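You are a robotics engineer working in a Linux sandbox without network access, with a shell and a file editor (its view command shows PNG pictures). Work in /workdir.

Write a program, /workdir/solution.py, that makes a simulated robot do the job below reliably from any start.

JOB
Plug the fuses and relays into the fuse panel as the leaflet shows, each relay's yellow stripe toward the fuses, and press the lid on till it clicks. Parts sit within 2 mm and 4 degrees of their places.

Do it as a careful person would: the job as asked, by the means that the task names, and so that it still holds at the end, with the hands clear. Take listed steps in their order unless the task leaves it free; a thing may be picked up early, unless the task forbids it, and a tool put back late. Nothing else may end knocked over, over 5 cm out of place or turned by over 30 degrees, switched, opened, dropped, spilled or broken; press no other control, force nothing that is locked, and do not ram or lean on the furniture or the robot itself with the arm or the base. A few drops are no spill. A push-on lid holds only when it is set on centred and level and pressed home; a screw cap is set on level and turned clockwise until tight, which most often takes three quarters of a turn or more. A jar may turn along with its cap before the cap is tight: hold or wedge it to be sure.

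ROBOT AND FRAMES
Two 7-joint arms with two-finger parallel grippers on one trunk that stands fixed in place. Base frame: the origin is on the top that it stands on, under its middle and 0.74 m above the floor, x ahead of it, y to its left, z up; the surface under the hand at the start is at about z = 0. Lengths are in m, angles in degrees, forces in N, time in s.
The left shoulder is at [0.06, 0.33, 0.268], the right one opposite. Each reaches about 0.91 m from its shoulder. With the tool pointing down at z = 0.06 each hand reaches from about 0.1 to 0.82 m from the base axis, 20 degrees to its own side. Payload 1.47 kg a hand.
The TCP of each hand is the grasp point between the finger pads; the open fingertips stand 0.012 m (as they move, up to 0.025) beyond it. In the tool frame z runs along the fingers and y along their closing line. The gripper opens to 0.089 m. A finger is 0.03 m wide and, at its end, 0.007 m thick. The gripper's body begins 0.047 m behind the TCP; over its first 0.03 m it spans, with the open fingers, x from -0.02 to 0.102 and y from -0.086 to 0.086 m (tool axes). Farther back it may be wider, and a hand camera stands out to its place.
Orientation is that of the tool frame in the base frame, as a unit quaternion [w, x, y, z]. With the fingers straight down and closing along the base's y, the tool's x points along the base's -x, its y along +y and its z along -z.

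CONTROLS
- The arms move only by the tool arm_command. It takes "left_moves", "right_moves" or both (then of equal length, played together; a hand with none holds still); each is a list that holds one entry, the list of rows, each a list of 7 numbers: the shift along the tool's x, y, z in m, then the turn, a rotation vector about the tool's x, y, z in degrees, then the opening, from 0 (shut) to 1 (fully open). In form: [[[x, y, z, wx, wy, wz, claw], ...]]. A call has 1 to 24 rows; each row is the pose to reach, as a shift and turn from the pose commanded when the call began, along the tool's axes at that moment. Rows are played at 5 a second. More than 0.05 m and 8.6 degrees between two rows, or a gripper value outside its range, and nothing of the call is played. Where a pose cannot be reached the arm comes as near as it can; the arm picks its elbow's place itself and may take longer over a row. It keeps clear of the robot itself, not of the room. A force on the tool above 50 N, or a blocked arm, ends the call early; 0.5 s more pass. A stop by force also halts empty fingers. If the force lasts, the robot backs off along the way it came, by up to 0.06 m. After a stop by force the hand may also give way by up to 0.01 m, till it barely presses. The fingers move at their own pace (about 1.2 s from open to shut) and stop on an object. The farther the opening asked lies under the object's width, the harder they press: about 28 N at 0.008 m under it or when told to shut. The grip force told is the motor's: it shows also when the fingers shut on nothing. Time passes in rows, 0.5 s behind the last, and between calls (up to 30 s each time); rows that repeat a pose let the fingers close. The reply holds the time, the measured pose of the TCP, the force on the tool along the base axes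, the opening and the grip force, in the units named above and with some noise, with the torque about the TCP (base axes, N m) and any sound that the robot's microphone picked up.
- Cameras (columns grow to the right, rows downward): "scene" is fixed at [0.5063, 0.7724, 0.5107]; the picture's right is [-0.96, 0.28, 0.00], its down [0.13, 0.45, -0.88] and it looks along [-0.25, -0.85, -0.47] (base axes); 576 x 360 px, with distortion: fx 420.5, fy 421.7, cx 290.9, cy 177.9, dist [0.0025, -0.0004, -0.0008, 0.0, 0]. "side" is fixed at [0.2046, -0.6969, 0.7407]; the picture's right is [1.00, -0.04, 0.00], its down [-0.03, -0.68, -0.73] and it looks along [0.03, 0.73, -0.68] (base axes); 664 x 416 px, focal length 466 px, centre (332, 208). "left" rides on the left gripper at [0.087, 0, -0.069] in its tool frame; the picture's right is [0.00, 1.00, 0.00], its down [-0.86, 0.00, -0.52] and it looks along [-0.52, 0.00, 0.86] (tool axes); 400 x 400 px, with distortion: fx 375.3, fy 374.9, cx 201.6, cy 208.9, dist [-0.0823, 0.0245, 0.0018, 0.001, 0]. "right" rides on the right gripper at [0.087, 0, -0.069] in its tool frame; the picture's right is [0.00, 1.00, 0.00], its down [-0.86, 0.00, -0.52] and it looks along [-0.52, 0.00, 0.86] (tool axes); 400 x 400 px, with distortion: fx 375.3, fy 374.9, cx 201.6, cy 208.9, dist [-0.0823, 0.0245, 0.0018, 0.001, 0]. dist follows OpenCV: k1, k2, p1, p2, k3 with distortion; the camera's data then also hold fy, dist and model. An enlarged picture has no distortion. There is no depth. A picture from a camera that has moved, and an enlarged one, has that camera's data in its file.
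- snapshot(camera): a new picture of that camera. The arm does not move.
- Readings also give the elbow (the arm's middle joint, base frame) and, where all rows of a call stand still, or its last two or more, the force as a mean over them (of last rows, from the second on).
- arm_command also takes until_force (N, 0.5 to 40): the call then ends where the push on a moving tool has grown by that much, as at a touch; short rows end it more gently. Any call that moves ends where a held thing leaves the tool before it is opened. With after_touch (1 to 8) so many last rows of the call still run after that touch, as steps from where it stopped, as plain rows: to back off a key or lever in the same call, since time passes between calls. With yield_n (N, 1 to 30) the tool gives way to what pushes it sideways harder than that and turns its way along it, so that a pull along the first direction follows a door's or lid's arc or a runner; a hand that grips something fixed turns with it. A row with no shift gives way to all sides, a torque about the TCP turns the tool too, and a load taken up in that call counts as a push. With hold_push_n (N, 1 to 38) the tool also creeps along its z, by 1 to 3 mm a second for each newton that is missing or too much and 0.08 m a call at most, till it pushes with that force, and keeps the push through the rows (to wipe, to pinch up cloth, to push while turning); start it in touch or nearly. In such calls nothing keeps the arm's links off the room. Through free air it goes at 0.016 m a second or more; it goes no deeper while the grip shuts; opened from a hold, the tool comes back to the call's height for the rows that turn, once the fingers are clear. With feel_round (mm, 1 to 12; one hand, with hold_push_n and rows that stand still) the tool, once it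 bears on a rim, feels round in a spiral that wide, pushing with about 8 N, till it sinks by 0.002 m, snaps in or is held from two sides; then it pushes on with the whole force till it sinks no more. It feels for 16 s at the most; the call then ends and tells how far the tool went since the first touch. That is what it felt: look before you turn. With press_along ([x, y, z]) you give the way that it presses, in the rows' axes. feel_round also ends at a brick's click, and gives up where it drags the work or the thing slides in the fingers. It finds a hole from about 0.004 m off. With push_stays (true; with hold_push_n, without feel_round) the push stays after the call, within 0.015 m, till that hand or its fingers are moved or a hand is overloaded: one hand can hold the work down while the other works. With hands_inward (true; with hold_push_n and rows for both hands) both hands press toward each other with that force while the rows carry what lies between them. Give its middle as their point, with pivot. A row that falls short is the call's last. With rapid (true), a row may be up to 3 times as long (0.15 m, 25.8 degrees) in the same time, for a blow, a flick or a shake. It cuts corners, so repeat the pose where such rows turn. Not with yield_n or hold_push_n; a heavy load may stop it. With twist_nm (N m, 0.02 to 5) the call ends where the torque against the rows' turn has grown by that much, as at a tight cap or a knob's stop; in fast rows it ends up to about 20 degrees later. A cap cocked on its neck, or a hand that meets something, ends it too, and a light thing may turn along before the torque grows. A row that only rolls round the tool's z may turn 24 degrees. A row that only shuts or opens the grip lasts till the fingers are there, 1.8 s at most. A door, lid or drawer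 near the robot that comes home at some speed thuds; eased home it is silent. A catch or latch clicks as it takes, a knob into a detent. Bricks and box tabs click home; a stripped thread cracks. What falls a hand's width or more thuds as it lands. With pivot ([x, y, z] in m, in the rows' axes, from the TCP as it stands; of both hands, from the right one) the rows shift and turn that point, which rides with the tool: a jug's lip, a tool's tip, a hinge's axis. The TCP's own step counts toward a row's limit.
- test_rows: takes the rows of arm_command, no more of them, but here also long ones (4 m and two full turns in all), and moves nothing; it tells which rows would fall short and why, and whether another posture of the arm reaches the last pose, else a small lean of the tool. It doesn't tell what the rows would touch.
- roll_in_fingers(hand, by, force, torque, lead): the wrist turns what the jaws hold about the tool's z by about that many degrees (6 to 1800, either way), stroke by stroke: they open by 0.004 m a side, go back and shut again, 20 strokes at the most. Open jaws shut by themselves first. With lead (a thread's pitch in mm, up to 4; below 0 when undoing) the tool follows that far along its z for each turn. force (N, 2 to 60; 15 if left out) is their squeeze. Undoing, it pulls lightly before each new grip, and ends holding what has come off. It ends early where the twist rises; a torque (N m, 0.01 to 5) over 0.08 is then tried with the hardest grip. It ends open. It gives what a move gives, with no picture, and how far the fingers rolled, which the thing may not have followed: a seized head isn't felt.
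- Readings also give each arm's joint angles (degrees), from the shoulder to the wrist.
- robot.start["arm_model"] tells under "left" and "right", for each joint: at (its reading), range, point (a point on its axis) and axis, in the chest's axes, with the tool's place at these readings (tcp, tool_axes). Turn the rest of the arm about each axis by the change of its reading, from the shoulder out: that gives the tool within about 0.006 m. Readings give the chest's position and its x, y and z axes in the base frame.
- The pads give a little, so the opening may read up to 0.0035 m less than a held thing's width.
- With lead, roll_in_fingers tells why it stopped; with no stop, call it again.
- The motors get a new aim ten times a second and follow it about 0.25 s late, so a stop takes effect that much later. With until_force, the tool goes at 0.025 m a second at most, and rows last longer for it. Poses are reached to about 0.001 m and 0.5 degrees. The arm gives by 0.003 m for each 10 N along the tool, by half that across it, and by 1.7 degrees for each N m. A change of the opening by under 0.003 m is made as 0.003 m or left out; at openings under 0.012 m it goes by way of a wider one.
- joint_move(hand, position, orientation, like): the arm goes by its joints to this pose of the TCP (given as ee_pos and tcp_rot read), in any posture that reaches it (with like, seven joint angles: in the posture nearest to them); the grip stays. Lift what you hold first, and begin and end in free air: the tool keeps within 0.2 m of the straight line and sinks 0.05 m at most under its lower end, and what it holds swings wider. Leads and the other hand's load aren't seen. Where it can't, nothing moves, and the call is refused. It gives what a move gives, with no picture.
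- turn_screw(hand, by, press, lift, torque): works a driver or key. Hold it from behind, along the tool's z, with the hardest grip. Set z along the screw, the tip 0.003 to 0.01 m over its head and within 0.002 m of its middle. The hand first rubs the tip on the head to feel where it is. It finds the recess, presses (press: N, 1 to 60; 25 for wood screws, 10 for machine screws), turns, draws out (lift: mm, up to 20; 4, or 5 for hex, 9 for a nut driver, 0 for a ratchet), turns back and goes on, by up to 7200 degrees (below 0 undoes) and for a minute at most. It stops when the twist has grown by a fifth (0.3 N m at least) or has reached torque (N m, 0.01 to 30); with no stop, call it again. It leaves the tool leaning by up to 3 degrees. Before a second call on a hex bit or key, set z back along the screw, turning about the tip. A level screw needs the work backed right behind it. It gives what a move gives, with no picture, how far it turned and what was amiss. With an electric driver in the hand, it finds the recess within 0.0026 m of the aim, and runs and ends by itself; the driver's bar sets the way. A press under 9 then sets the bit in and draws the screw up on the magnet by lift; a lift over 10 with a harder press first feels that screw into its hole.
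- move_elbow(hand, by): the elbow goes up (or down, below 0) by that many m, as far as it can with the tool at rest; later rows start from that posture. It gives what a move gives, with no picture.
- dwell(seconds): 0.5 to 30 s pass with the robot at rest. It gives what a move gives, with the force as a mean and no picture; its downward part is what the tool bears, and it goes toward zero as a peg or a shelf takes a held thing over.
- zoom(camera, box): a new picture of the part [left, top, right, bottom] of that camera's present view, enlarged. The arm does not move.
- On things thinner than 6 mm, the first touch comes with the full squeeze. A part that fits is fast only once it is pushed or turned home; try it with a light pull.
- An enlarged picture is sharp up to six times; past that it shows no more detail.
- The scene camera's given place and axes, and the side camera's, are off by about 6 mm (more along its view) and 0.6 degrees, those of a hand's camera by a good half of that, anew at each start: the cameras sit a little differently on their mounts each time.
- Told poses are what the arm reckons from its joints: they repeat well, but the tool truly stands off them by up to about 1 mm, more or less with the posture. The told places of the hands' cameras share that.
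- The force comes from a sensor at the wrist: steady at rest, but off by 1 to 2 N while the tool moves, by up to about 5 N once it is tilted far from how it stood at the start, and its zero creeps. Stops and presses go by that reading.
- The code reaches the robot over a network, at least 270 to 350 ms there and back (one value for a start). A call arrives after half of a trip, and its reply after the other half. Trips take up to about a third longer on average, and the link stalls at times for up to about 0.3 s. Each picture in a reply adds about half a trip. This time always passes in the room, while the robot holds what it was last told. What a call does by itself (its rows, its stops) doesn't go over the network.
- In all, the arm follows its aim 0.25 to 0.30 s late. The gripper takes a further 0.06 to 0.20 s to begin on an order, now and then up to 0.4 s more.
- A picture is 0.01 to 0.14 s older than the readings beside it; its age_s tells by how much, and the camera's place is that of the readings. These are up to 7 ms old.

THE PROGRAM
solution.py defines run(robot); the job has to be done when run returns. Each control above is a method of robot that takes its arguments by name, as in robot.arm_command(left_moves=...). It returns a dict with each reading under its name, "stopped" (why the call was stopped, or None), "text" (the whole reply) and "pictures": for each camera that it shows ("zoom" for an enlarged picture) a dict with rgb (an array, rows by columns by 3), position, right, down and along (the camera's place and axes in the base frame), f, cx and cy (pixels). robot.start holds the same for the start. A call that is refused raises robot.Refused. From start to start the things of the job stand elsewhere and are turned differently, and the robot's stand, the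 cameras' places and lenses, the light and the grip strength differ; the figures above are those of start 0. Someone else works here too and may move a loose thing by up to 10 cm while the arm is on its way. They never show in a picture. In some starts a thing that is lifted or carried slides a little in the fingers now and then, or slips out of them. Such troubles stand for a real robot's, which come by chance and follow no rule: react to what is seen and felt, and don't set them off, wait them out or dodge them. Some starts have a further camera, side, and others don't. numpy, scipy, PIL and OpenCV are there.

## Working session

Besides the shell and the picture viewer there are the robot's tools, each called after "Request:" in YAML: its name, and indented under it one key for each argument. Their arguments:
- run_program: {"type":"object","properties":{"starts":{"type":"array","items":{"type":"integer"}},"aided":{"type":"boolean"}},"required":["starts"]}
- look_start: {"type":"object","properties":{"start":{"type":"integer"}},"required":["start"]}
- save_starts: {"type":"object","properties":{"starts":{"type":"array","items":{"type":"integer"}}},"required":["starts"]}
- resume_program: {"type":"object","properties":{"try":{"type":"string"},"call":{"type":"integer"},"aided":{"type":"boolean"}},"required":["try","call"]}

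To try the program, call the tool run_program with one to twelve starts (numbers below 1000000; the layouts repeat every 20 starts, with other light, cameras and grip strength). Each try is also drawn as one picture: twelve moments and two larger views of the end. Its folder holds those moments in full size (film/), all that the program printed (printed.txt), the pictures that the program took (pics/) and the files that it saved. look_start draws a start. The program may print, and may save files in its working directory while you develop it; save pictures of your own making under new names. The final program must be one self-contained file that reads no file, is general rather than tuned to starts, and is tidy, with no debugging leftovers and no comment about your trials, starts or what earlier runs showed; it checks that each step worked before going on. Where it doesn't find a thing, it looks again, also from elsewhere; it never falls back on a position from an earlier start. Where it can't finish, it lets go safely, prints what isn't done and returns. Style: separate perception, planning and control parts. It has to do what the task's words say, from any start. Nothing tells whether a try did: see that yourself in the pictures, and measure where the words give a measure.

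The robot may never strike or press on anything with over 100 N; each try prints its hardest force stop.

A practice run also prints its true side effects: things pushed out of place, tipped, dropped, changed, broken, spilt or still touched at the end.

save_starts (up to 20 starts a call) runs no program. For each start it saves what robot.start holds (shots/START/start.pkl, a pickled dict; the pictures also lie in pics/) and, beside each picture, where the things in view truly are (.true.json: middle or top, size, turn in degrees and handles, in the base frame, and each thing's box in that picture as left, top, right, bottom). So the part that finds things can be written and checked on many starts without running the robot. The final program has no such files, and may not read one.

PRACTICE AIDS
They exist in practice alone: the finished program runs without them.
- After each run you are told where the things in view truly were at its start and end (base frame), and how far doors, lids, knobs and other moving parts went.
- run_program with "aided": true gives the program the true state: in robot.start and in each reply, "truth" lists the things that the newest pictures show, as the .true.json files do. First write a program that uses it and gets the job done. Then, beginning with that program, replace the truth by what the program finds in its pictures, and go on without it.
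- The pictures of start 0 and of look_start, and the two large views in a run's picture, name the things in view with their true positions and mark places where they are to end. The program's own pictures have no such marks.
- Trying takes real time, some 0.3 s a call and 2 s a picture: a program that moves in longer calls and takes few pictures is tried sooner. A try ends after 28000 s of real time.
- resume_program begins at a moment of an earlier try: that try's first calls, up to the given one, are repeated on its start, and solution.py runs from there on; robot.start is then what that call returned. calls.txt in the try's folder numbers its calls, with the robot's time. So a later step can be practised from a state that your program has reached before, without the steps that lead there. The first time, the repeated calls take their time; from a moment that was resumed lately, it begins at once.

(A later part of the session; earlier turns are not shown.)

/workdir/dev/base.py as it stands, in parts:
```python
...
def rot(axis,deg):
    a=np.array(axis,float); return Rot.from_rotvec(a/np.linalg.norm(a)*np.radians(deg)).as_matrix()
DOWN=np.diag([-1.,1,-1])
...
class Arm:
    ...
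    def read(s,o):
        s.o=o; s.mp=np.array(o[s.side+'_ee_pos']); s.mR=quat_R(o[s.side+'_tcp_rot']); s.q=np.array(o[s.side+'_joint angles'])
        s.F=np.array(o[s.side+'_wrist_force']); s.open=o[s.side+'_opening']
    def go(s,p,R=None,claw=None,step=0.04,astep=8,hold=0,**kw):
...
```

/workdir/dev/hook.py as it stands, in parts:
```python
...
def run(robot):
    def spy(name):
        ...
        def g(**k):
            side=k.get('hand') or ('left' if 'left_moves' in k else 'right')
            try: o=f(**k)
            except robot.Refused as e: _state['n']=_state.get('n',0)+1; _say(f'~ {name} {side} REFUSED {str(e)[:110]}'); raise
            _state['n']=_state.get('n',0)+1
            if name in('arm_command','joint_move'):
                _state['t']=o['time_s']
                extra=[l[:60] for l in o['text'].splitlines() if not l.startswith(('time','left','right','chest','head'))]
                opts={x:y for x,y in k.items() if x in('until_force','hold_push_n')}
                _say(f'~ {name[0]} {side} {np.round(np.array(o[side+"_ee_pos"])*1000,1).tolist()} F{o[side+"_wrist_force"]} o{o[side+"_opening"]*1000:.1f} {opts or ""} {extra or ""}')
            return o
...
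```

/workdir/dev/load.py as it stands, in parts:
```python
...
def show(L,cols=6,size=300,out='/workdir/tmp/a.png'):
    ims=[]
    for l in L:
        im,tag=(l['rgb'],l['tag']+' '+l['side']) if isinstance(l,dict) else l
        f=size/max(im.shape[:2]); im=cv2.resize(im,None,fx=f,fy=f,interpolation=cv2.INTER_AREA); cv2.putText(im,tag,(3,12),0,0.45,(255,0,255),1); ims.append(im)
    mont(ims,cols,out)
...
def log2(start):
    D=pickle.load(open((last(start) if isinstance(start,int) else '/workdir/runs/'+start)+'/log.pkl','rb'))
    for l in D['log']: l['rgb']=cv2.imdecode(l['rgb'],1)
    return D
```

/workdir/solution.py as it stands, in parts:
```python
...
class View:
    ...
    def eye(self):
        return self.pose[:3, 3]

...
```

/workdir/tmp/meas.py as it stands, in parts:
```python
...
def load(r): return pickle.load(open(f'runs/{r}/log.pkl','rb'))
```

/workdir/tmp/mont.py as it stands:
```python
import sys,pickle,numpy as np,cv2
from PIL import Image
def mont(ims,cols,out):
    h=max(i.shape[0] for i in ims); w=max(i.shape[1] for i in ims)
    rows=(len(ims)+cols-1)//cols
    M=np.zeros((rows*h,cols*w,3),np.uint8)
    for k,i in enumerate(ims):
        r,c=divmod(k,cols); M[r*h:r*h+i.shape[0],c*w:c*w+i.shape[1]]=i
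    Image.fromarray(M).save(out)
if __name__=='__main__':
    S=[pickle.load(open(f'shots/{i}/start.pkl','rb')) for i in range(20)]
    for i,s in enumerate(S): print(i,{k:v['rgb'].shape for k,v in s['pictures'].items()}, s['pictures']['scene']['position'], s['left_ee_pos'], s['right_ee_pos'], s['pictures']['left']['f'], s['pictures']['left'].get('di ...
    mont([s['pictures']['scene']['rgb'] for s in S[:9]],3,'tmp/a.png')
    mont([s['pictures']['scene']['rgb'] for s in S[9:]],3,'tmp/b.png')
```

```bash
cd /workdir && python3 - <<'E'
exec(open('dev/load.py').read())
D=log2(17); L=D['log']; A=[L[i] for i in(39,40,41,43,44,45)]
D=log2(6); L=D['log']; A+=[l for l in L if l['ctx'] and l['ctx'][-1] in('hand_over','line_up')][-6:]+[l for l in L if l['ctx'] and l['ctx'][-1] in('hand_over','line_up')][:6]
show(A,6,300)
E
```

```text
(no output)
```

View /workdir/tmp/a.png

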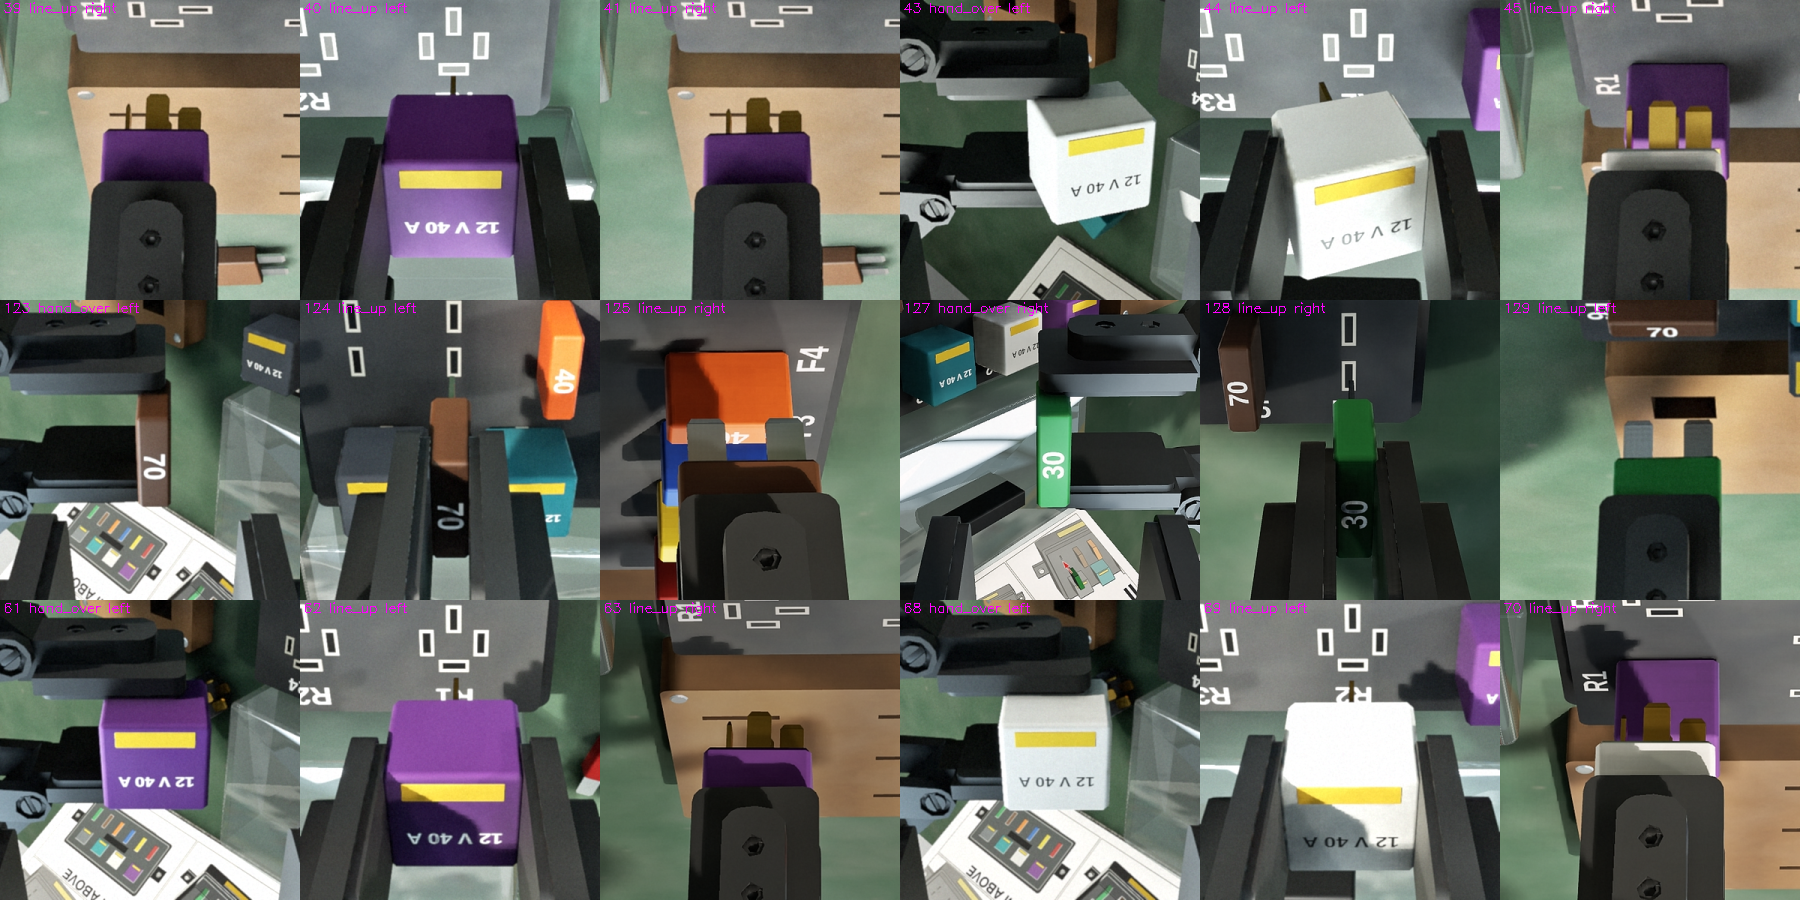

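```bash
cd /workdir && sed -i "s/,'chest','head')/,'chest','head','stops so far')/" dev/hook.py; sed -i -E "s/'stops so far[^']*',? ?//; s/ \[\]$//" runs/012_*/trace.txt; awk '$1>=98 && $1<=112' runs/012_start6/trace.txt | cut -c1-190;  awk '$1>=280 && $1<=295' runs/012_start10/trace.txt | cut -c1-190
```

```text
  98  219.4         picture 38 right zoom
  98  219.4         fit_part([v38], [0.107, -0.113, 0.0], [fuse,relay]) = [0.9046,relay,P[98.5, -104.6, 14.6][45.8, -96.3, -96.6]]
  98  219.4         refit_part([v38], relay, P[98.5, -104.6, 14.6][45.8, -96.3, -96.6]) = [0.9078,P[98.4, -104.6, 14.0][46.2, -96.8, -96.8]]
  98  219.4       choose_part(R1) = [relay@[211, -172, 14],relay@[258, -77, 14],27.59]
  98  219.4     = relay@[211, -172, 14]
  98  219.4     pick(relay@[211, -172, 14], [G(c0.3 w28 o41)])
  98  219.4       reach_for(relay@[211, -172, 14], [G(c0.3 w28 o41)])
  99  229.2         ~ j right [240.5, -540.1, 320.3] F[0.1, -0.2, 0.2] o88.8  
 100  230.3         ~ a left [239.5, 540.0, 319.7] F[0.2, -0.1, 0.2] o88.8 
 101  232.2         ~ a left [239.4, 540.0, 319.7] F[0.1, -0.1, 0.2] o40.7 
 102  237.8         ~ j left [200.3, -157.8, 180.0] F[0.1, 0.0, 0.0] o40.7  
 103  239.1         ~ a left [200.7, -158.3, 105.0] F[-0.2, 0.4, 0.1] o40.7 
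 103  239.1         confirm(left, relay@[211, -172, 14])
 104  239.1           picture 39 left zoom
 104  239.1           refit_part([v39], relay, P[203.8, -161.7, 14.0][34.1, -107.1, -107.1], True) = [0.8285,P[203.5, -161.5, 13.8][34.0, -107.1, -107.2]]
 104  239.1         come_down(left, P[201.0, -158.0, 30.2][-82.8, -159.8, -0.0])
 105  241.0           ~ a left [201.5, -158.3, 79.9] F[0.3, 0.4, 0.1] o40.7 
 106  242.1           ~ a left [200.1, -158.2, 80.0] F[0.1, -0.1, 0.0] o40.7 
 107  245.1           ~ a left [200.4, -157.0, 30.4] F[0.2, 0.2, 0.1] o40.7 {'until_force': 5}
 107  245.1         = True
 107  245.1       = [left,G(c0.3 w28 o41)]
 108  246.9       ~ a left [200.4, -157.1, 30.6] F[0.2, 0.2, 0.2] o0.0 
 108  246.9     !! pick: the relay is not in the left hand
 108  246.9   !! fetch: the relay is not in the left hand
 108  246.9   recover()
 109  248.3     ~ a left [199.7, -157.1, 79.4] F[0.1, 0.3, -0.1] o0.0 
 110  249.6   ~ a left [199.5, -157.1, 130.1] F[0.0, 0.1, 0.0] o0.0 
 110  249.6   fetch(R1)
 110  249.6     choose(R1)
 110  249.6       survey([0.41, 0.051, 0.037])
 111  250.9         ~ a left [199.7, -157.7, 180.1] F[0.4, 1.1, 0.2] o0.0 
 112  253.3         ~ a left [199.8, -157.6, 179.9] F[0.3, 0.4, -0.2] o88.8 
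 280  508.4       ~ a left [332.3, -74.8, 89.4] F[-0.2, 0.6, -0.3] o28.0 
 281  509.5       ~ a left [334.3, -75.3, 89.4] F[-0.2, 0.7, -0.2] o28.0 
 282  510.5       ~ a left [334.5, -74.4, 89.2] F[0.3, 0.6, -0.3] o28.0 
 283  511.6       ~ a left [334.0, -74.9, 88.9] F[0.5, 0.6, -0.2] o28.0 
 284  513.0       ~ a left [334.0, -75.2, 85.5] F[-0.6, 0.6, 0.2] o28.0 {'until_force': 7} ["stopped in row 3 (left hand): the force on the tool changed by as much as was asked; the commande
 285  514.3       ~ a left [333.8, -74.5, 91.9] F[-0.3, -0.1, 0.2] o28.0 
 286  515.3       ~ a left [330.6, -75.5, 88.8] F[-0.3, 0.3, -0.3] o28.0 
 287  516.4       ~ a left [330.8, -74.1, 89.6] F[-0.2, 0.5, -0.2] o28.0 
 288  517.5       ~ a left [331.7, -75.4, 89.5] F[-0.1, 0.9, -0.4] o28.0 
 289  519.0       ~ a left [331.2, -75.8, 86.0] F[0.0, 0.3, 0.2] o28.0 {'until_force': 7} ["stopped in row 3 (left hand): the force on the tool changed by as much as was asked; the commanded
 290  520.3       ~ a left [331.4, -75.5, 91.3] F[0.0, 0.3, -0.2] o28.0 
 291  521.4       ~ a left [332.3, -72.6, 89.6] F[-0.2, 0.3, -0.1] o28.0 
 292  522.4       ~ a left [333.1, -74.0, 88.8] F[-0.3, 0.4, -0.4] o28.0 
 293  523.5       ~ a left [331.9, -73.6, 89.6] F[-0.3, 0.5, -0.3] o28.0 
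 294  525.1       ~ a left [332.7, -74.9, 83.4] F[-0.8, -1.8, 0.3] o28.0 {'until_force': 7} ["stopped in row 4 (left hand): the force on the tool changed by as much as was asked; the command
 295  526.4       ~ a left [332.5, -73.8, 85.4] F[-0.3, 0.3, 0.1] o28.0  ['stopped in row 2 (left hand): the force on the tool passed its limit at 50 N (the readings are from after the stop)
```

```bash
cd /workdir && awk '$1>=119 && $1<=156' runs/012_start10/trace.txt | cut -c1-150; cat dev/base.py dev/util.py > solution.py; cat >> solution.py <<'E'
def run(robot):
    B=Arm(robot,'left'); B.claw=0
    B.go(B.p+[0,0,0.01]); R=rot([0,0,1],0)@DOWN
    c=np.array([0.335,0.0192,0.09]); B.go(c+[0,0,0.03],R)
    def e(): return np.round((B.mp-B.p)*1000,1), np.round(np.degrees(Rot.from_matrix(B.mR@B.R.T).as_rotvec()),1)
    for dx,dy in((0,0),(0,0),(2,0),(-2,0),(0,2),(0,-2),(0,0),(20,20),(0,0)):
        p=c+[dx/1e3,dy/1e3,0]
        B.go(p+[0,0,0.02]); a=e(); B.go(p+[0,0,0.01],step=0.005,until_force=7); b=e(); B.go(p,step=0.005,until_force=7); d=e(); B.go(p,hold=5); f=e()
        print(dx,dy,*a,'|',*b,'|',*d,'|',f[0])
    for d in np.eye(3):
        out=[]
        for k in (1,1,1,1,-1,-1,-1,-1):
            B.go(B.p+d*k*0.0005); out.append(float(e()[0]@d))
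        print(d,out)
E
```

```text
 119  252.9     ~ j left [334.6, 20.1, 180.1] F[-0.1, 0.2, -0.2] o28.0  
 120  254.2     ~ a left [334.2, 20.1, 119.5] F[-0.2, 0.2, -0.3] o28.0 
 120  254.2     line_up(left, right, P[334.5, 19.9, 82.0][180.0, -0.1, 0.0])
 121  255.2       ~ a left [333.9, 20.3, 120.2] F[-0.5, 0.0, 0.0] o28.0 
 122  256.3       ~ a left [334.6, 20.2, 119.7] F[-0.3, 0.0, -0.3] o28.0 
 123  257.4       ~ a left [334.5, 20.5, 119.5] F[-0.5, 0.3, -0.2] o28.0 
 124  257.4       picture 39 left zoom
 125  257.4       picture 40 right zoom
 125  257.4       fit_held([v39,v40], relay, P[334.9, 20.3, 119.7][-0.4, 179.8, -0.2], P[0.3, 0.0, 38.2][0.0, 0.0, 180.0]) = [0.7786,P[0.8, 0.9, 36.3]
 125  257.4     feel_in(left, P[336.5, 18.3, 73.3][-0.9, -178.1, -1.7], 0.012, [[0,0]])
 126  259.8       ~ a left [336.3, 18.4, 88.8] F[0.1, 0.1, 0.0] o28.0 
 127  260.9       ~ a left [335.8, 18.4, 87.7] F[-0.3, 0.1, -0.3] o28.0 
 128  262.0       ~ a left [335.8, 18.6, 88.5] F[-0.1, 0.2, -0.3] o28.0 
 129  263.5       ~ a left [336.4, 18.6, 83.6] F[-0.3, 0.9, 1.1] o28.0 {'until_force': 7} ["stopped in row 3 (left hand): the force on the tool change
 130  264.8       ~ a left [336.5, 18.5, 89.2] F[-0.2, 0.5, -0.2] o28.0 
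 130  264.8     = False
 130  264.8     line_up(left, right, P[334.5, 19.9, 82.0][180.0, -0.1, 0.0])
 131  265.8       ~ a left [335.5, 18.0, 118.3] F[-0.1, 0.4, 0.1] o28.0 
 132  267.0       ~ a left [337.2, 18.9, 118.2] F[-0.6, 0.2, -0.3] o28.0 
 133  268.0       ~ a left [335.7, 18.2, 117.9] F[0.1, 0.8, 0.2] o28.0 
 134  268.0       picture 41 left zoom
 135  268.0       picture 42 right zoom
 135  268.0       fit_held([v41,v42], relay, P[336.1, 18.0, 118.1][-0.7, -178.0, -1.4], P[0.8, 0.9, 36.3][-3.0, -1.7, 179.4]) = [0.7854,P[1.0, 0.7, 36
 135  268.0     feel_in(left, P[336.5, 18.2, 73.6][-1.0, -178.3, -2.3], 0.012, [11])
 136  270.5       ~ a left [335.9, 18.2, 88.2] F[-0.1, 0.1, 0.0] o28.0 
 137  271.5       ~ a left [335.8, 18.5, 88.2] F[-0.2, 0.3, -0.4] o28.0 
 138  272.6       ~ a left [335.8, 18.7, 89.3] F[-0.4, 0.5, -0.3] o28.0 
 139  274.2       ~ a left [336.2, 18.2, 83.2] F[-0.7, 0.8, 0.7] o28.0 {'until_force': 7} ["stopped in row 4 (left hand): the force on the tool change
 140  275.5       ~ a left [335.9, 18.4, 89.0] F[-0.5, 0.4, -0.4] o28.0 
 141  276.5       ~ a left [338.5, 18.8, 88.8] F[-0.6, 0.5, 0.0] o28.0 
 142  277.7       ~ a left [337.7, 18.2, 88.2] F[-0.3, 0.0, -0.5] o28.0 
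 143  278.8       ~ a left [337.6, 17.9, 88.0] F[-0.3, 0.2, -0.5] o28.0 
 144  280.2       ~ a left [338.0, 18.8, 85.8] F[-0.1, 0.8, 0.3] o28.0 {'until_force': 7} ["stopped in row 3 (left hand): the force on the tool change
 145  281.4       ~ a left [337.7, 19.0, 91.4] F[-0.2, 0.2, -0.4] o28.0 
 146  282.5       ~ a left [334.4, 17.9, 89.0] F[0.1, -0.1, -0.2] o28.0 
 147  283.8       ~ a left [334.2, 18.7, 87.9] F[-0.4, -0.2, -0.3] o28.0 
 148  284.9       ~ a left [334.4, 18.4, 89.2] F[0.0, 0.4, -0.3] o28.0 
 149  286.5       ~ a left [335.8, 18.0, 82.3] F[-0.6, 0.2, 0.8] o28.0 {'until_force': 7} ["stopped in row 4 (left hand): the force on the tool change
 149  286.5     = True
 149  286.5     press_home(left, [0.1, 0.8, 0.2])
 150  289.1       ~ a left [335.7, 18.2, 78.2] F[-1.0, 0.7, 20.6] o28.0 {'hold_push_n': 22}
 151  291.8       ~ a left [335.0, 19.2, 72.6] F[-0.6, 0.4, 36.5] o28.0 {'hold_push_n': 37} ['heard: snap']
 151  291.8     = True
 152  293.3     ~ a left [334.9, 19.3, 72.6] F[6.8, -7.2, 11.6] o28.0 
 153  294.4     ~ a left [334.9, 19.3, 72.6] F[10.2, -10.8, 1.9] o28.0 
 154  296.1     ~ a left [334.8, 19.3, 72.5] F[-0.3, 0.4, 0.3] o34.0 
 155  297.4     ~ a left [328.9, 26.0, 115.8] F[0.0, 0.1, -0.2] o34.0 
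 155  297.4 persist(R2)
 156  298.6   ~ a left [330.4, 24.4, 166.2] F[-0.4, 0.4, 0.3] o34.0 
 156  298.6   fetch(R2)
 156  298.6     choose(R2)
 156  298.6       survey([0.411, -0.05, 0.037])
 156  298.6       choose_part(R2) = [relay@[404, -193, 14],relay@[175, -203, 14],3.591]
 156  298.6       inspect(relay@[404, -193, 14])
```

Request:
resume_program:
  try: "012_start10"
  call: 123

```text
start 10: the program ran to its end; ended at 338 s after 62 calls; force stops 0; side effects: fb relay purple is still touched; picture: runs/013_start10/film.png
truly, at the start (base frame, m): maxi fuse middle [0.11, 0.126, 0.004], turned 176.0 degrees; maxi fuse middle [0.254, 0.248, 0.004], turned -52.0 degrees; maxi fuse middle [0.439, 0.234, 0.004], turned -57.0 degrees; maxi fuse middle [0.218, 0.123, 0.004], turned 28.0 degrees; maxi fuse middle [0.467, 0.105, 0.004], turned 83.0 degrees; maxi fuse middle [0.404, 0.107, 0.004], turned 162.0 degrees; plug-in relay middle [0.406, -0.199, 0.014], turned -75.0 degrees; plug-in relay middle [0.179, -0.207, 0.014], turned -45.0 degrees; plug-in relay middle [0.154, -0.04, 0.014], turned -63.0 degrees; plug-in relay middle [0.429, -0.386, 0.014], turned 33.0 degrees; fuse panel lid middle [0.432, -0.046, 0.031], turned -95.0 degrees; fuse leaflet middle [0.634, 0.027, 0.133], turned -86.0 degrees
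truly, at the end (base frame, m): maxi fuse middle [0.11, 0.126, 0.004], turned 176.0 degrees; maxi fuse middle [0.254, 0.248, 0.004], turned -52.0 degrees; maxi fuse middle [0.439, 0.234, 0.004], turned -57.0 degrees; maxi fuse middle [0.218, 0.123, 0.004], turned 28.0 degrees; maxi fuse middle [0.467, 0.105, 0.004], turned 83.0 degrees; maxi fuse middle [0.404, 0.107, 0.004], turned 162.0 degrees; plug-in relay middle [0.406, -0.199, 0.014], turned -75.0 degrees; plug-in relay middle [0.179, -0.207, 0.014], turned -45.0 degrees; plug-in relay middle [0.334, 0.019, 0.059], turned -90.0 degrees; plug-in relay middle [0.429, -0.386, 0.014], turned 33.0 degrees; fuse panel lid middle [0.432, -0.046, 0.031], turned -95.0 degrees; fuse leaflet middle [0.634, 0.027, 0.133], turned -86.0 degrees
0 0 [-0.5 -0.4  0.5] [-0.1 -0.1 -0.2] | [ 0.2 -0.3  0.8] [-0.  -0.1 -0.3] | [ 0.1 -0.5  0.2] [-0.  -0.1 -0.3] | [ 0.1 -0.5  0.3]
0 0 [-0.4  0.   0.7] [-0.  -0.1 -0.3] | [ 0.1 -0.5  0.1] [-0.  -0.1 -0.3] | [ 0.1 -0.5  0.1] [-0.  -0.1 -0.3] | [ 0.  -0.4  0. ]
2 0 [-0.4  0.4  0. ] [-0.  -0.  -0.3] | [-0.1  0.2  0. ] [-0.  -0.  -0.3] | [ 0.2 -0.4  0.4] [-0.  -0.1 -0.3] | [ 0.2 -0.3  0.5]
-2 0 [0.5 0.2 0.4] [-0.  -0.1 -0.3] | [ 0.5 -0.1  0.4] [-0.  -0.1 -0.3] | [0.2 0.2 0.8] [-0.  -0.  -0.3] | [0.2 0.1 0.6]
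0 2 [ 0.2 -0.4  0.1] [-0.  -0.  -0.3] | [ 0.1 -0.1  0. ] [-0.  -0.1 -0.3] | [ 0.3 -0.3  0.4] [-0.  -0.1 -0.3] | [ 0.3 -0.2  0.2]
0 -2 [-0.3 -0.2  0. ] [-0.  -0.1 -0.3] | [-0.1 -0.5  0.4] [-0.  -0.  -0.3] | [ 0.1 -0.5  0.4] [-0.  -0.1 -0.3] | [ 0.1 -0.5  0.5]
0 0 [-0.6  0.   0.5] [-0.  -0.1 -0.3] | [ 0.1 -0.5  0. ] [-0.  -0.1 -0.3] | [-0.1 -0.4  0.4] [-0.  -0.1 -0.3] | [-0.1 -0.3  0.5]
20 20 [-0.4 -0.2  0.5] [-0.   0.2 -0.3] | [-0.  -0.6  0.2] [-0.   0.2 -0.2] | [ 0.1 -0.6  0.1] [-0.   0.2 -0.2] | [-0.  -0.5  0.2]
0 0 [-0.9 -0.5  0. ] [-0.   0.2 -0.3] | [ 0.3 -0.6 -0.1] [-0.   0.2 -0.2] | [ 0.  -0.9  0.2] [-0.   0.2 -0.2] | [ 0.  -0.9  0.3]
[1. 0. 0.] [-0.5, 0.5, -0.2, 0.1, 0.6, 0.2, 0.8, 0.1]
[0. 1. 0.] [-0.2, -0.8, -0.1, -0.8, -0.3, -0.2, -0.6, -0.1]
[0. 0. 1.] [0.5, 0.0, 0.4, 0.8, -0.1, 0.4, 0.9, 0.5]
```

```bash
cd /workdir; cat dev/base.py dev/util.py > solution.py; cat >> solution.py <<'E'
def run(robot):
    print(robot.start['text'][-700:])
    def call(tag,rows,**k):
        o=robot.arm_command(left_moves=[rows],**k)
        print(tag,o['time_s'],np.round(np.array(o['left_ee_pos'])*1000,1),o['left_wrist_force'],o['left_torque'],[l[:330] for l in o['text'].splitlines() if not l.startswith(('time','left','right','chest','head'))])
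    for k in range(6): call('up',[[0,0,-0.001,0,0,0,0]])
    call('side',[[-0.002,0,0,0,0,0,0]])
    call('down',[[0,0,0.005*k,0,0,0,0] for k in(1,2,3)],until_force=4)
    call('feel',[[0,0,0,0,0,0,0]]*5,hold_push_n=37,feel_round=4)
    call('press',[[0,0,0,0,0,0,0]]*9,hold_push_n=37,yield_n=2)
    call('ease',[[0,0,0,0,0,0,0]]*9,hold_push_n=1,yield_n=1)
    call('open',[[0,0,0,0,0,0,0.034/0.089]])
    call('up',[[0,0,-0.03,0,0,0,0.034/0.089]])
E
```

```text
(no output)
```

Request:
resume_program:
  try: "012_start10"
  call: 294

```text
start 10: the program ran to its end; ended at 548 s after 13 calls; force stops 1, the hardest at 50 N; side effects: none; picture: runs/014_start10/film.png
truly, at the start (base frame, m): maxi fuse middle [0.11, 0.126, 0.004], turned 176.0 degrees; maxi fuse middle [0.254, 0.248, 0.004], turned -52.0 degrees; maxi fuse middle [0.439, 0.234, 0.004], turned -57.0 degrees; maxi fuse middle [0.218, 0.123, 0.004], turned 28.0 degrees; maxi fuse middle [0.467, 0.105, 0.004], turned 83.0 degrees; maxi fuse middle [0.404, 0.107, 0.004], turned 162.0 degrees; plug-in relay middle [0.406, -0.199, 0.014], turned -75.0 degrees; plug-in relay middle [0.179, -0.207, 0.014], turned -45.0 degrees; plug-in relay middle [0.154, -0.04, 0.014], turned -63.0 degrees; plug-in relay middle [0.429, -0.386, 0.014], turned 33.0 degrees; fuse panel lid middle [0.432, -0.046, 0.031], turned -95.0 degrees; fuse leaflet middle [0.634, 0.027, 0.133], turned -86.0 degrees
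truly, at the end (base frame, m): maxi fuse middle [0.11, 0.126, 0.004], turned 176.0 degrees; maxi fuse middle [0.254, 0.248, 0.004], turned -52.0 degrees; maxi fuse middle [0.439, 0.234, 0.004], turned -57.0 degrees; maxi fuse middle [0.218, 0.123, 0.004], turned 28.0 degrees; maxi fuse middle [0.467, 0.105, 0.004], turned 83.0 degrees; maxi fuse middle [0.404, 0.107, 0.004], turned 162.0 degrees; plug-in relay middle [0.334, -0.026, 0.043], turned -90.0 degrees; plug-in relay middle [0.179, -0.207, 0.014], turned -45.0 degrees; plug-in relay middle [0.334, 0.02, 0.043], turned -90.0 degrees; plug-in relay middle [0.334, -0.074, 0.043], turned -90.0 degrees; fuse panel lid middle [0.432, -0.046, 0.031], turned -95.0 degrees; fuse leaflet middle [0.634, 0.027, 0.133], turned -86.0 degrees
0.169, -0.686, 0.688, 0.166]
right_wrist_force: [-0.5, 1.2, 0.2]
right_torque: [-0.22, -0.1, -0.01]
right_opening: 0.0888
right_finger_force: 0.0
right_joint angles: [-11.6, -43.1, -3.9, 154.0, 24.5, 77.2, 68.5]
right_elbow: [-0.0992, -0.3011, 0.5181]
left joints allow a turn about the tool's z of: [60.0, -340.0]
chest position: [-0.0001, 0.0, 0.2679]
chest axes: [[1.0, 0.0, 0.0], [0.0, 1.0, 0.0], [0.0, 0.0, 1.0]]
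stopped in row 4 (left hand): the force on the tool changed by as much as was asked; the commanded pose now lies on the row's line, as far along as the tool got
up 526.2 [332.5 -74.7  83.7] [0.4, -4.3, -1.8] [-0.32, -0.07, -0.02] []
up 527.4 [331.8 -74.   85.2] [-0.2, 0.5, 0.2] [-0.08, -0.02, 0.0] ['stops so far: 1, the hardest at 50 N', 'stopped in row 1 (left hand): the force on the tool passed its limit at 50 N (the readings are from after the stop); the commanded pose is now the measured one']
up 528.5 [332.1 -74.   86.6] [-0.3, 0.8, -0.2] [-0.11, -0.04, 0.0] ['stops so far: 1, the hardest at 50 N']
up 529.5 [332.2 -74.1  87.8] [-0.3, 0.3, -0.2] [-0.04, -0.04, 0.0] ['stops so far: 1, the hardest at 50 N']
up 530.5 [332.3 -74.1  88.3] [-0.2, 0.5, -0.2] [-0.06, -0.03, -0.01] ['stops so far: 1, the hardest at 50 N']
up 531.6 [331.9 -74.   89.5] [-0.2, 0.4, -0.3] [-0.05, -0.03, -0.01] ['stops so far: 1, the hardest at 50 N']
side 532.7 [334.8 -73.7  90.1] [-0.2, 0.5, -0.1] [-0.07, -0.04, 0.0] ['stops so far: 1, the hardest at 50 N']
down 534.2 [334.5 -74.2  85.1] [0.0, -0.1, 0.3] [-0.01, -0.04, 0.0] ['stops so far: 1, the hardest at 50 N', "stopped in row 3 (left hand): the force on the tool changed by as much as was asked; the commanded pose now lies on the row's line, as far along as the tool got"]
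feel 539.6 [332.8 -76.   77. ] [0.3, 0.4, 0.1] [-0.06, -0.03, -0.01] ['the left tool went since the first touch: [-0.002, -0.001, -0.0082]', 'stops so far: 1, the hardest at 50 N', 'stopped in row 5 (left hand): it sank and bears again, or is held from two sides; the commanded pose is now the measured one']
press 542.2 [333.4 -75.   72.5] [-2.2, 2.1, 36.1] [-0.14, 0.05, 0.0] ['heard: snap', 'stops so far: 1, the hardest at 50 N']
ease 544.9 [333.3 -74.8  72.5] [-0.6, -0.9, 2.3] [-0.29, 0.04, 0.02] ['stops so far: 1, the hardest at 50 N']
open 546.5 [333.4 -73.7  71.2] [0.1, 0.6, 0.2] [-0.08, 0.02, 0.0] ['stops so far: 1, the hardest at 50 N']
up 547.6 [332.3 -75.  101.6] [-0.1, 0.5, 0.6] [-0.07, -0.02, -0.01] ['stops so far: 1, the hardest at 50 N']
```

```bash
cd /workdir && wc -l src/*.py dev/*.py && cat mk.sh && cat src/10_geometry.py src/20_shapes.py src/22_kinds.py
```

```text
   176 src/10_geometry.py
    69 src/20_shapes.py
    42 src/22_kinds.py
    93 src/30_view.py
    94 src/32_panel.py
   147 src/34_fit.py
   133 src/36_parts.py
    93 src/37_fixtures.py
    91 src/40_scene.py
    57 src/50_kinematics.py
    46 src/52_assign.py
   201 src/54_grasps.py
    51 src/56_views.py
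   159 src/70_arm.py
    67 src/72_cell.py
   192 src/74_scout.py
   151 src/76_handling.py
   153 src/78_fitting.py
    74 src/80_job.py
    33 dev/base.py
    20 dev/cam.py
    56 dev/collect.py
    19 dev/e1.py
    19 dev/e2.py
    38 dev/e3.py
    29 dev/e4.py
    46 dev/e5.py
    33 dev/e6.py
    68 dev/hook.py
    28 dev/kin.py
    49 dev/load.py
    27 dev/pan.py
    27 dev/util.py
  2581 total
#!/bin/bash
# mk.sh [extra files]: build solution.py from the modules
cd /workdir; for f in src/[1-8]*.py "$@"; do cat $f; echo; done | cat -s > /dev/null
python3 - "$@" <<'PY'
import sys,glob
fs=sorted(glob.glob('src/[1-8]*.py'))+sys.argv[1:]
open('solution.py','w').write('\n\n\n'.join(open(f).read().strip('\n') for f in fs)+'\n')
PY
python3 -m py_compile solution.py && wc -l solution.py
"""Plug the relays and fuses into the fuse panel as the leaflet shows and press the lid on.

The parts lie on their sides. One hand picks a part up by the pin end of its body, the other
takes it over by its head, holds it over its socket and presses it home. All places come from the
hand cameras, which are first calibrated on the slots of the panel.

The file has five parts: geometry, shapes, perception, planning and control; the job is last.
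Lengths are in metres, angles in degrees, and a pose is a 4 x 4 matrix.
"""
import functools
import itertools
from dataclasses import dataclass, field

import cv2
import numpy as np
from scipy.optimize import least_squares, linear_sum_assignment
from scipy.spatial.transform import Rotation

# --------------------------------------------------------------------------------------------------
# Geometry
# --------------------------------------------------------------------------------------------------

X, Y, Z = np.eye(3)
MM = 0.001
inverse = np.linalg.inv
length = np.linalg.norm


def pose_of(rotation=np.eye(3), origin=(0, 0, 0)):
    pose = np.eye(4)
    pose[:3, :3], pose[:3, 3] = rotation, origin
    return pose


def shift(vector):
    return pose_of(origin=vector)


def turn(axis, degrees):
    return pose_of(Rotation.from_rotvec(np.radians(degrees) * np.asarray(axis)).as_matrix())


def frame(x_axis, z_axis, origin=(0, 0, 0)):
    return pose_of(np.c_[x_axis, np.cross(z_axis, x_axis), z_axis], origin)


def upright(origin, yaw):
    return shift(origin) @ turn(Z, yaw)


def placed(pose, origin):
    """The same orientation at another origin."""
    return pose_of(pose[:3, :3], origin)


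def apply(pose, points):
    return np.asarray(points) @ pose[:3, :3].T + pose[:3, 3]


def step_pose(step):
    """The pose for a shift and a rotation vector (six numbers)."""
    return pose_of(Rotation.from_rotvec(np.radians(step[3:])).as_matrix(), step[:3])


def step_between(start, end):
    """The shift and rotation vector that lead from one pose to another, in the first one's axes."""
    relative = inverse(start) @ end
    return np.r_[relative[:3, 3], np.degrees(Rotation.from_matrix(relative[:3, :3]).as_rotvec())]


def gap_between(one, other):
    """Distance and angle between two poses."""
    step = step_between(one, other)
    return length(step[:3]), length(step[3:])


def bearing_of(vector):
    return np.degrees(np.arctan2(vector[1], vector[0]))


def yaw_of(pose):
    return bearing_of(pose[:3, 0])


def angle_between(one, other):
    return np.degrees(np.arctan2(length(np.cross(one, other)), np.dot(one, other)))


def turn_toward(one, other, limit=180):
    """The shortest turn that takes one direction to another, or at most so far toward it."""
    axis = np.cross(one, other)
    return turn(axis / (length(axis) + 1e-12), min(angle_between(one, other), limit))


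def about(point, rotation):
    return shift(point) @ rotation @ shift(-point)


def squared(pose):
    """The pose with each of its axes turned onto the nearest axis of its frame."""
    nearest = min(Rotation.create_group("O").as_matrix(), key=lambda axes: length(axes - pose[:3, :3]))
    return pose_of(nearest, pose[:3, 3])


def grid(*axes):
    """All combinations of the given coordinates, as an array of points."""
    return np.stack(np.meshgrid(*axes, indexing="ij"), -1)


def level_offsets(reach, pitch, heights=(0,)):
    steps = np.arange(-reach, reach + pitch / 2, pitch)
    return grid(steps, steps, heights).reshape(-1, 3)


class Box:
    def __init__(self, size, centre=(0, 0, 0), pose=np.eye(4)):
        self.half = np.asarray(size, float) / 2
        self.pose = pose @ shift(centre)
        self.top = self.pose[2, 3] + abs(self.pose[2, :3]) @ self.half

    def moved(self, pose):
        return Box(2 * self.half, pose=pose @ self.pose)

    def grown(self, margin):
        return Box(2 * (self.half + margin), pose=self.pose)

    def local(self, points):
        return (points - self.pose[:3, 3]) @ self.pose[:3, :3]

    def corners(self):
        return apply(self.pose, grid(*[(-h, h) for h in self.half]).reshape(-1, 3))

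    def surface(self, spacing):
        """Points spread over all six faces."""
        axes = [np.linspace(-h, h, int(np.ceil(2 * h / spacing)) + 1) for h in self.half]
        points = grid(*axes).reshape(-1, 3)
        return apply(self.pose, points[(abs(points) > self.half - 1e-9).any(1)])

    def distance(self, points):
        """Signed distance of points from the surface."""
        out = abs(self.local(points)) - self.half
        return length(np.maximum(out, 0), axis=-1) + np.minimum(out.max(-1), 0)

    def hides(self, eye, points):
        """Which points lie in or behind the box as seen from the eye."""
        start = self.local(eye)
        way = self.local(points) - start + 1e-12
        half = self.half - 0.05 * MM
        one, other = (-half - start) / way, (half - start) / way
        enter, leave = np.minimum(one, other).max(-1), np.maximum(one, other).min(-1)
        return (enter < leave) & (enter < 1) & (leave > 0)


class Column:
    """An upright cylinder that stands on the table."""

    def __init__(self, x, y, radius, top):
        self.axis, self.radius, self.top = np.array([x, y]), radius, top

    def distance(self, points):
        out = length(points[..., :2] - self.axis, axis=-1) - self.radius
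        up = points[..., 2] - self.top
        return np.hypot(np.maximum(out, 0), np.maximum(up, 0)) + np.minimum(np.maximum(out, up), 0)

    def hides(self, eye, points):
        along = np.linspace(0, 1, 24)[:, None, None]
        return (self.distance(points + along * (eye - points)) < 0).any(0)


def clearance(things, points, enough=0.03):
    """The least distance of the points from the things, as far as that is less than enough."""
    for thing in things:
        low = points[points[:, 2] < thing.top + enough]
        if len(low):
            enough = min(enough, thing.distance(low).min())
    return enough
# --------------------------------------------------------------------------------------------------
# Shapes
# --------------------------------------------------------------------------------------------------

# The panel's frame lies in the middle of its top, x from the fuses toward the relays.
PANEL_HEIGHT = 0.037
SOCKETS = {f"R{k + 1}": np.array([0.0238, 0.06975 - 0.0465 * k, 0]) for k in range(4)}
SOCKETS.update({f"F{k + 1}": np.array([-0.0243, 0.0775 - 0.031 * k, 0]) for k in range(6)})
PIN_OFFSET = 0.0083
# The white frames round the slots of a socket: x, y and the size along x and y.
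SLOT_FRAMES = {
    "F": [(-PIN_OFFSET, 0, 0.0106, 0.004), (PIN_OFFSET, 0, 0.0106, 0.004)],
    "R": [(-PIN_OFFSET, 0, 0.009, 0.004), (0, -PIN_OFFSET, 0.009, 0.004),
          (0, PIN_OFFSET, 0.009, 0.004), (PIN_OFFSET, 0, 0.004, 0.009)]}
SLOTS = np.array([np.r_[place[:2], 0, 0] + slot
                  for name, place in SOCKETS.items() for slot in SLOT_FRAMES[name[0]]])

PANEL_SIZE = np.array([0.110, 0.204])
PANEL_BOXES = [Box((*PANEL_SIZE, 0.027), (0, 0, -0.0235)), Box((0.100, 0.194, 0.010), (0, 0, -0.005)),
               Box((0.023, 0.248, 0.004), (0, 0, -0.035)), Box((0.010, 0.238, 0.007), (0, 0, -0.0335))]
# An empty wooden tray stands off each end of the panel, at about this offset.
TRAY = Box((0.112, 0.112, 0.022), (0, 0, 0.011))
TRAY_OFFSET = np.array([0.005, 0.215, -PANEL_HEIGHT])

# The lid's frame lies in the middle of its rim, y along its length.
LID_SHELL = Box((*PANEL_SIZE, 0.044), (0, 0, 0.022))
LID_HANDLE = Box((0.0118, 0.058, 0.017), (0, 0, 0.0525))
LID_SEAT = shift(-0.010 * Z)

# The leaflet's frame lies in the middle of its lower edge, x up its slanted face.
LEAFLET_SIZE = np.array([0.303, 0.420])
LEAFLET_SLANT = turn(Y, -61)
LEAFLET_STAND = Box((*LEAFLET_SIZE, 0.2), (LEAFLET_SIZE[0] / 2, 0, -0.098))

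# The camera post between the arms and the arms' own pedestals.
ROBOT_BODY = [Column(0, 0, 0.053, 0.08), Box((0.203, 0.060, 0.04), (-0.0285, 0, 0.095)),
              Column(-0.01, 0, 0.026, 0.8), Column(0.06, 0.33, 0.066, 0.34), Column(0.06, -0.33, 0.066, 0.34)]

FULL_OPENING = 0.089
PAD_HALF_WIDTH = 0.015
TOOL_DOWN = turn(Y, 180)


def finger_reach(opening):
    """How far the fingertips stand beyond the tool's centre point."""
    return float(np.interp(opening, (0.025, 0.04, 0.06, FULL_OPENING), (0.025, 0.024, 0.021, 0.012)))


def finger_boxes(opening):
    tip, inner = finger_reach(opening), opening / 2
    return [Box(size, (0, side * (inner + out), tip - back))
            for side in (-1, 1)
            for size, out, back in (((0.030, 0.007, 0.042), 0.0035, 0.021),
                                    ((0.022, 0.006, 0.035), 0.010, 0.0285),
                                    ((0.024, 0.022, 0.030), 0.011, 0.052))]


def palm_boxes(opening):
    """The knuckles, the gripper's body, the box on its back and the camera."""
    return [Box((0.024, opening + 0.104, 0.040), (0, 0, -0.055)), Box((0.080, 0.116, 0.2), (0, 0, -0.146)),
            Box((0.030, 0.040, 0.045), (-0.047, 0, -0.102)), Box((0.075, 0.050, 0.060), (0.075, 0, -0.09))]


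@functools.cache
def hand_points(opening_mm):
    """Points on the surface of a hand, in its tool frame."""
    return np.concatenate([box.surface(5 * MM) for box in finger_boxes(opening_mm * MM)]
                          + [box.surface(20 * MM) for box in palm_boxes(opening_mm * MM)])

class Kind:
    """A fuse or a relay. Its frame lies in the face with the pins, z along them.

    The x axis runs along a fuse's width, and from a relay's stripe to its crosswise pin.
    """

    def __init__(self, name, letter, size, pin_length, pins, rests):
        self.name, self.letter, self.size, self.pin_length = name, letter, np.array(size), pin_length
        self.body = Box(size, (0, 0, -size[2] / 2))
        self.pins = [Box((a, b, pin_length), (x, y, pin_length / 2)) for x, y, a, b in pins]
        self.boxes = [self.body, *self.pins]
        self.middle = self.body.pose[:3, 3]
        self.corners = np.concatenate([box.corners() for box in self.boxes])
        self.surface = np.concatenate([box.surface(3 * MM) for box in self.boxes])
        self.rests = rests

    def resting(self, rest, place, yaw):
        """The pose in which it rests on a level surface with the middle of its body over a place."""
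        pose = turn(Z, yaw) @ rest
        low = apply(pose, self.corners)[:, 2].min()
        return shift(place - np.r_[apply(pose, self.middle)[:2], low]) @ pose

    def levelled(self, pose):
        """The nearest pose in which it rests on the table."""
        axis = pose[:3, abs(pose[2, :3]).argmax()]
        rest = placed(turn_toward(axis * np.sign(axis[2]), Z) @ pose, (0, 0, 0))
        return self.resting(rest, apply(pose, self.middle) * [1, 1, 0], 0)

    def sides_up(self):
        """Its directions that point up when it lies flat."""
        return [X, -X, Y, -Y] if self.size[0] == self.size[1] else [Y, -Y]


FLAT, ON_EDGE = frame(Y, X), frame(Z, X)
PINS_UP, PINS_DOWN = np.eye(4), frame(X, -Z)
FUSE = Kind("fuse", "F", (0.0293, 0.0089, 0.0216), 0.0127,
            [(-PIN_OFFSET, 0, 0.008, 0.0008), (PIN_OFFSET, 0, 0.008, 0.0008)],
            [(FLAT, 360), (ON_EDGE, 360), (PINS_UP, 180)])
RELAY = Kind("relay", "R", (0.028, 0.028, 0.025), 0.012,
             [(-PIN_OFFSET, 0, 0.0063, 0.0008), (0, -PIN_OFFSET, 0.0063, 0.0008),
              (0, PIN_OFFSET, 0.0063, 0.0008), (PIN_OFFSET, 0, 0.0008, 0.0063)],
             [(FLAT, 360), (PINS_UP, 90), (PINS_DOWN, 90)])
```

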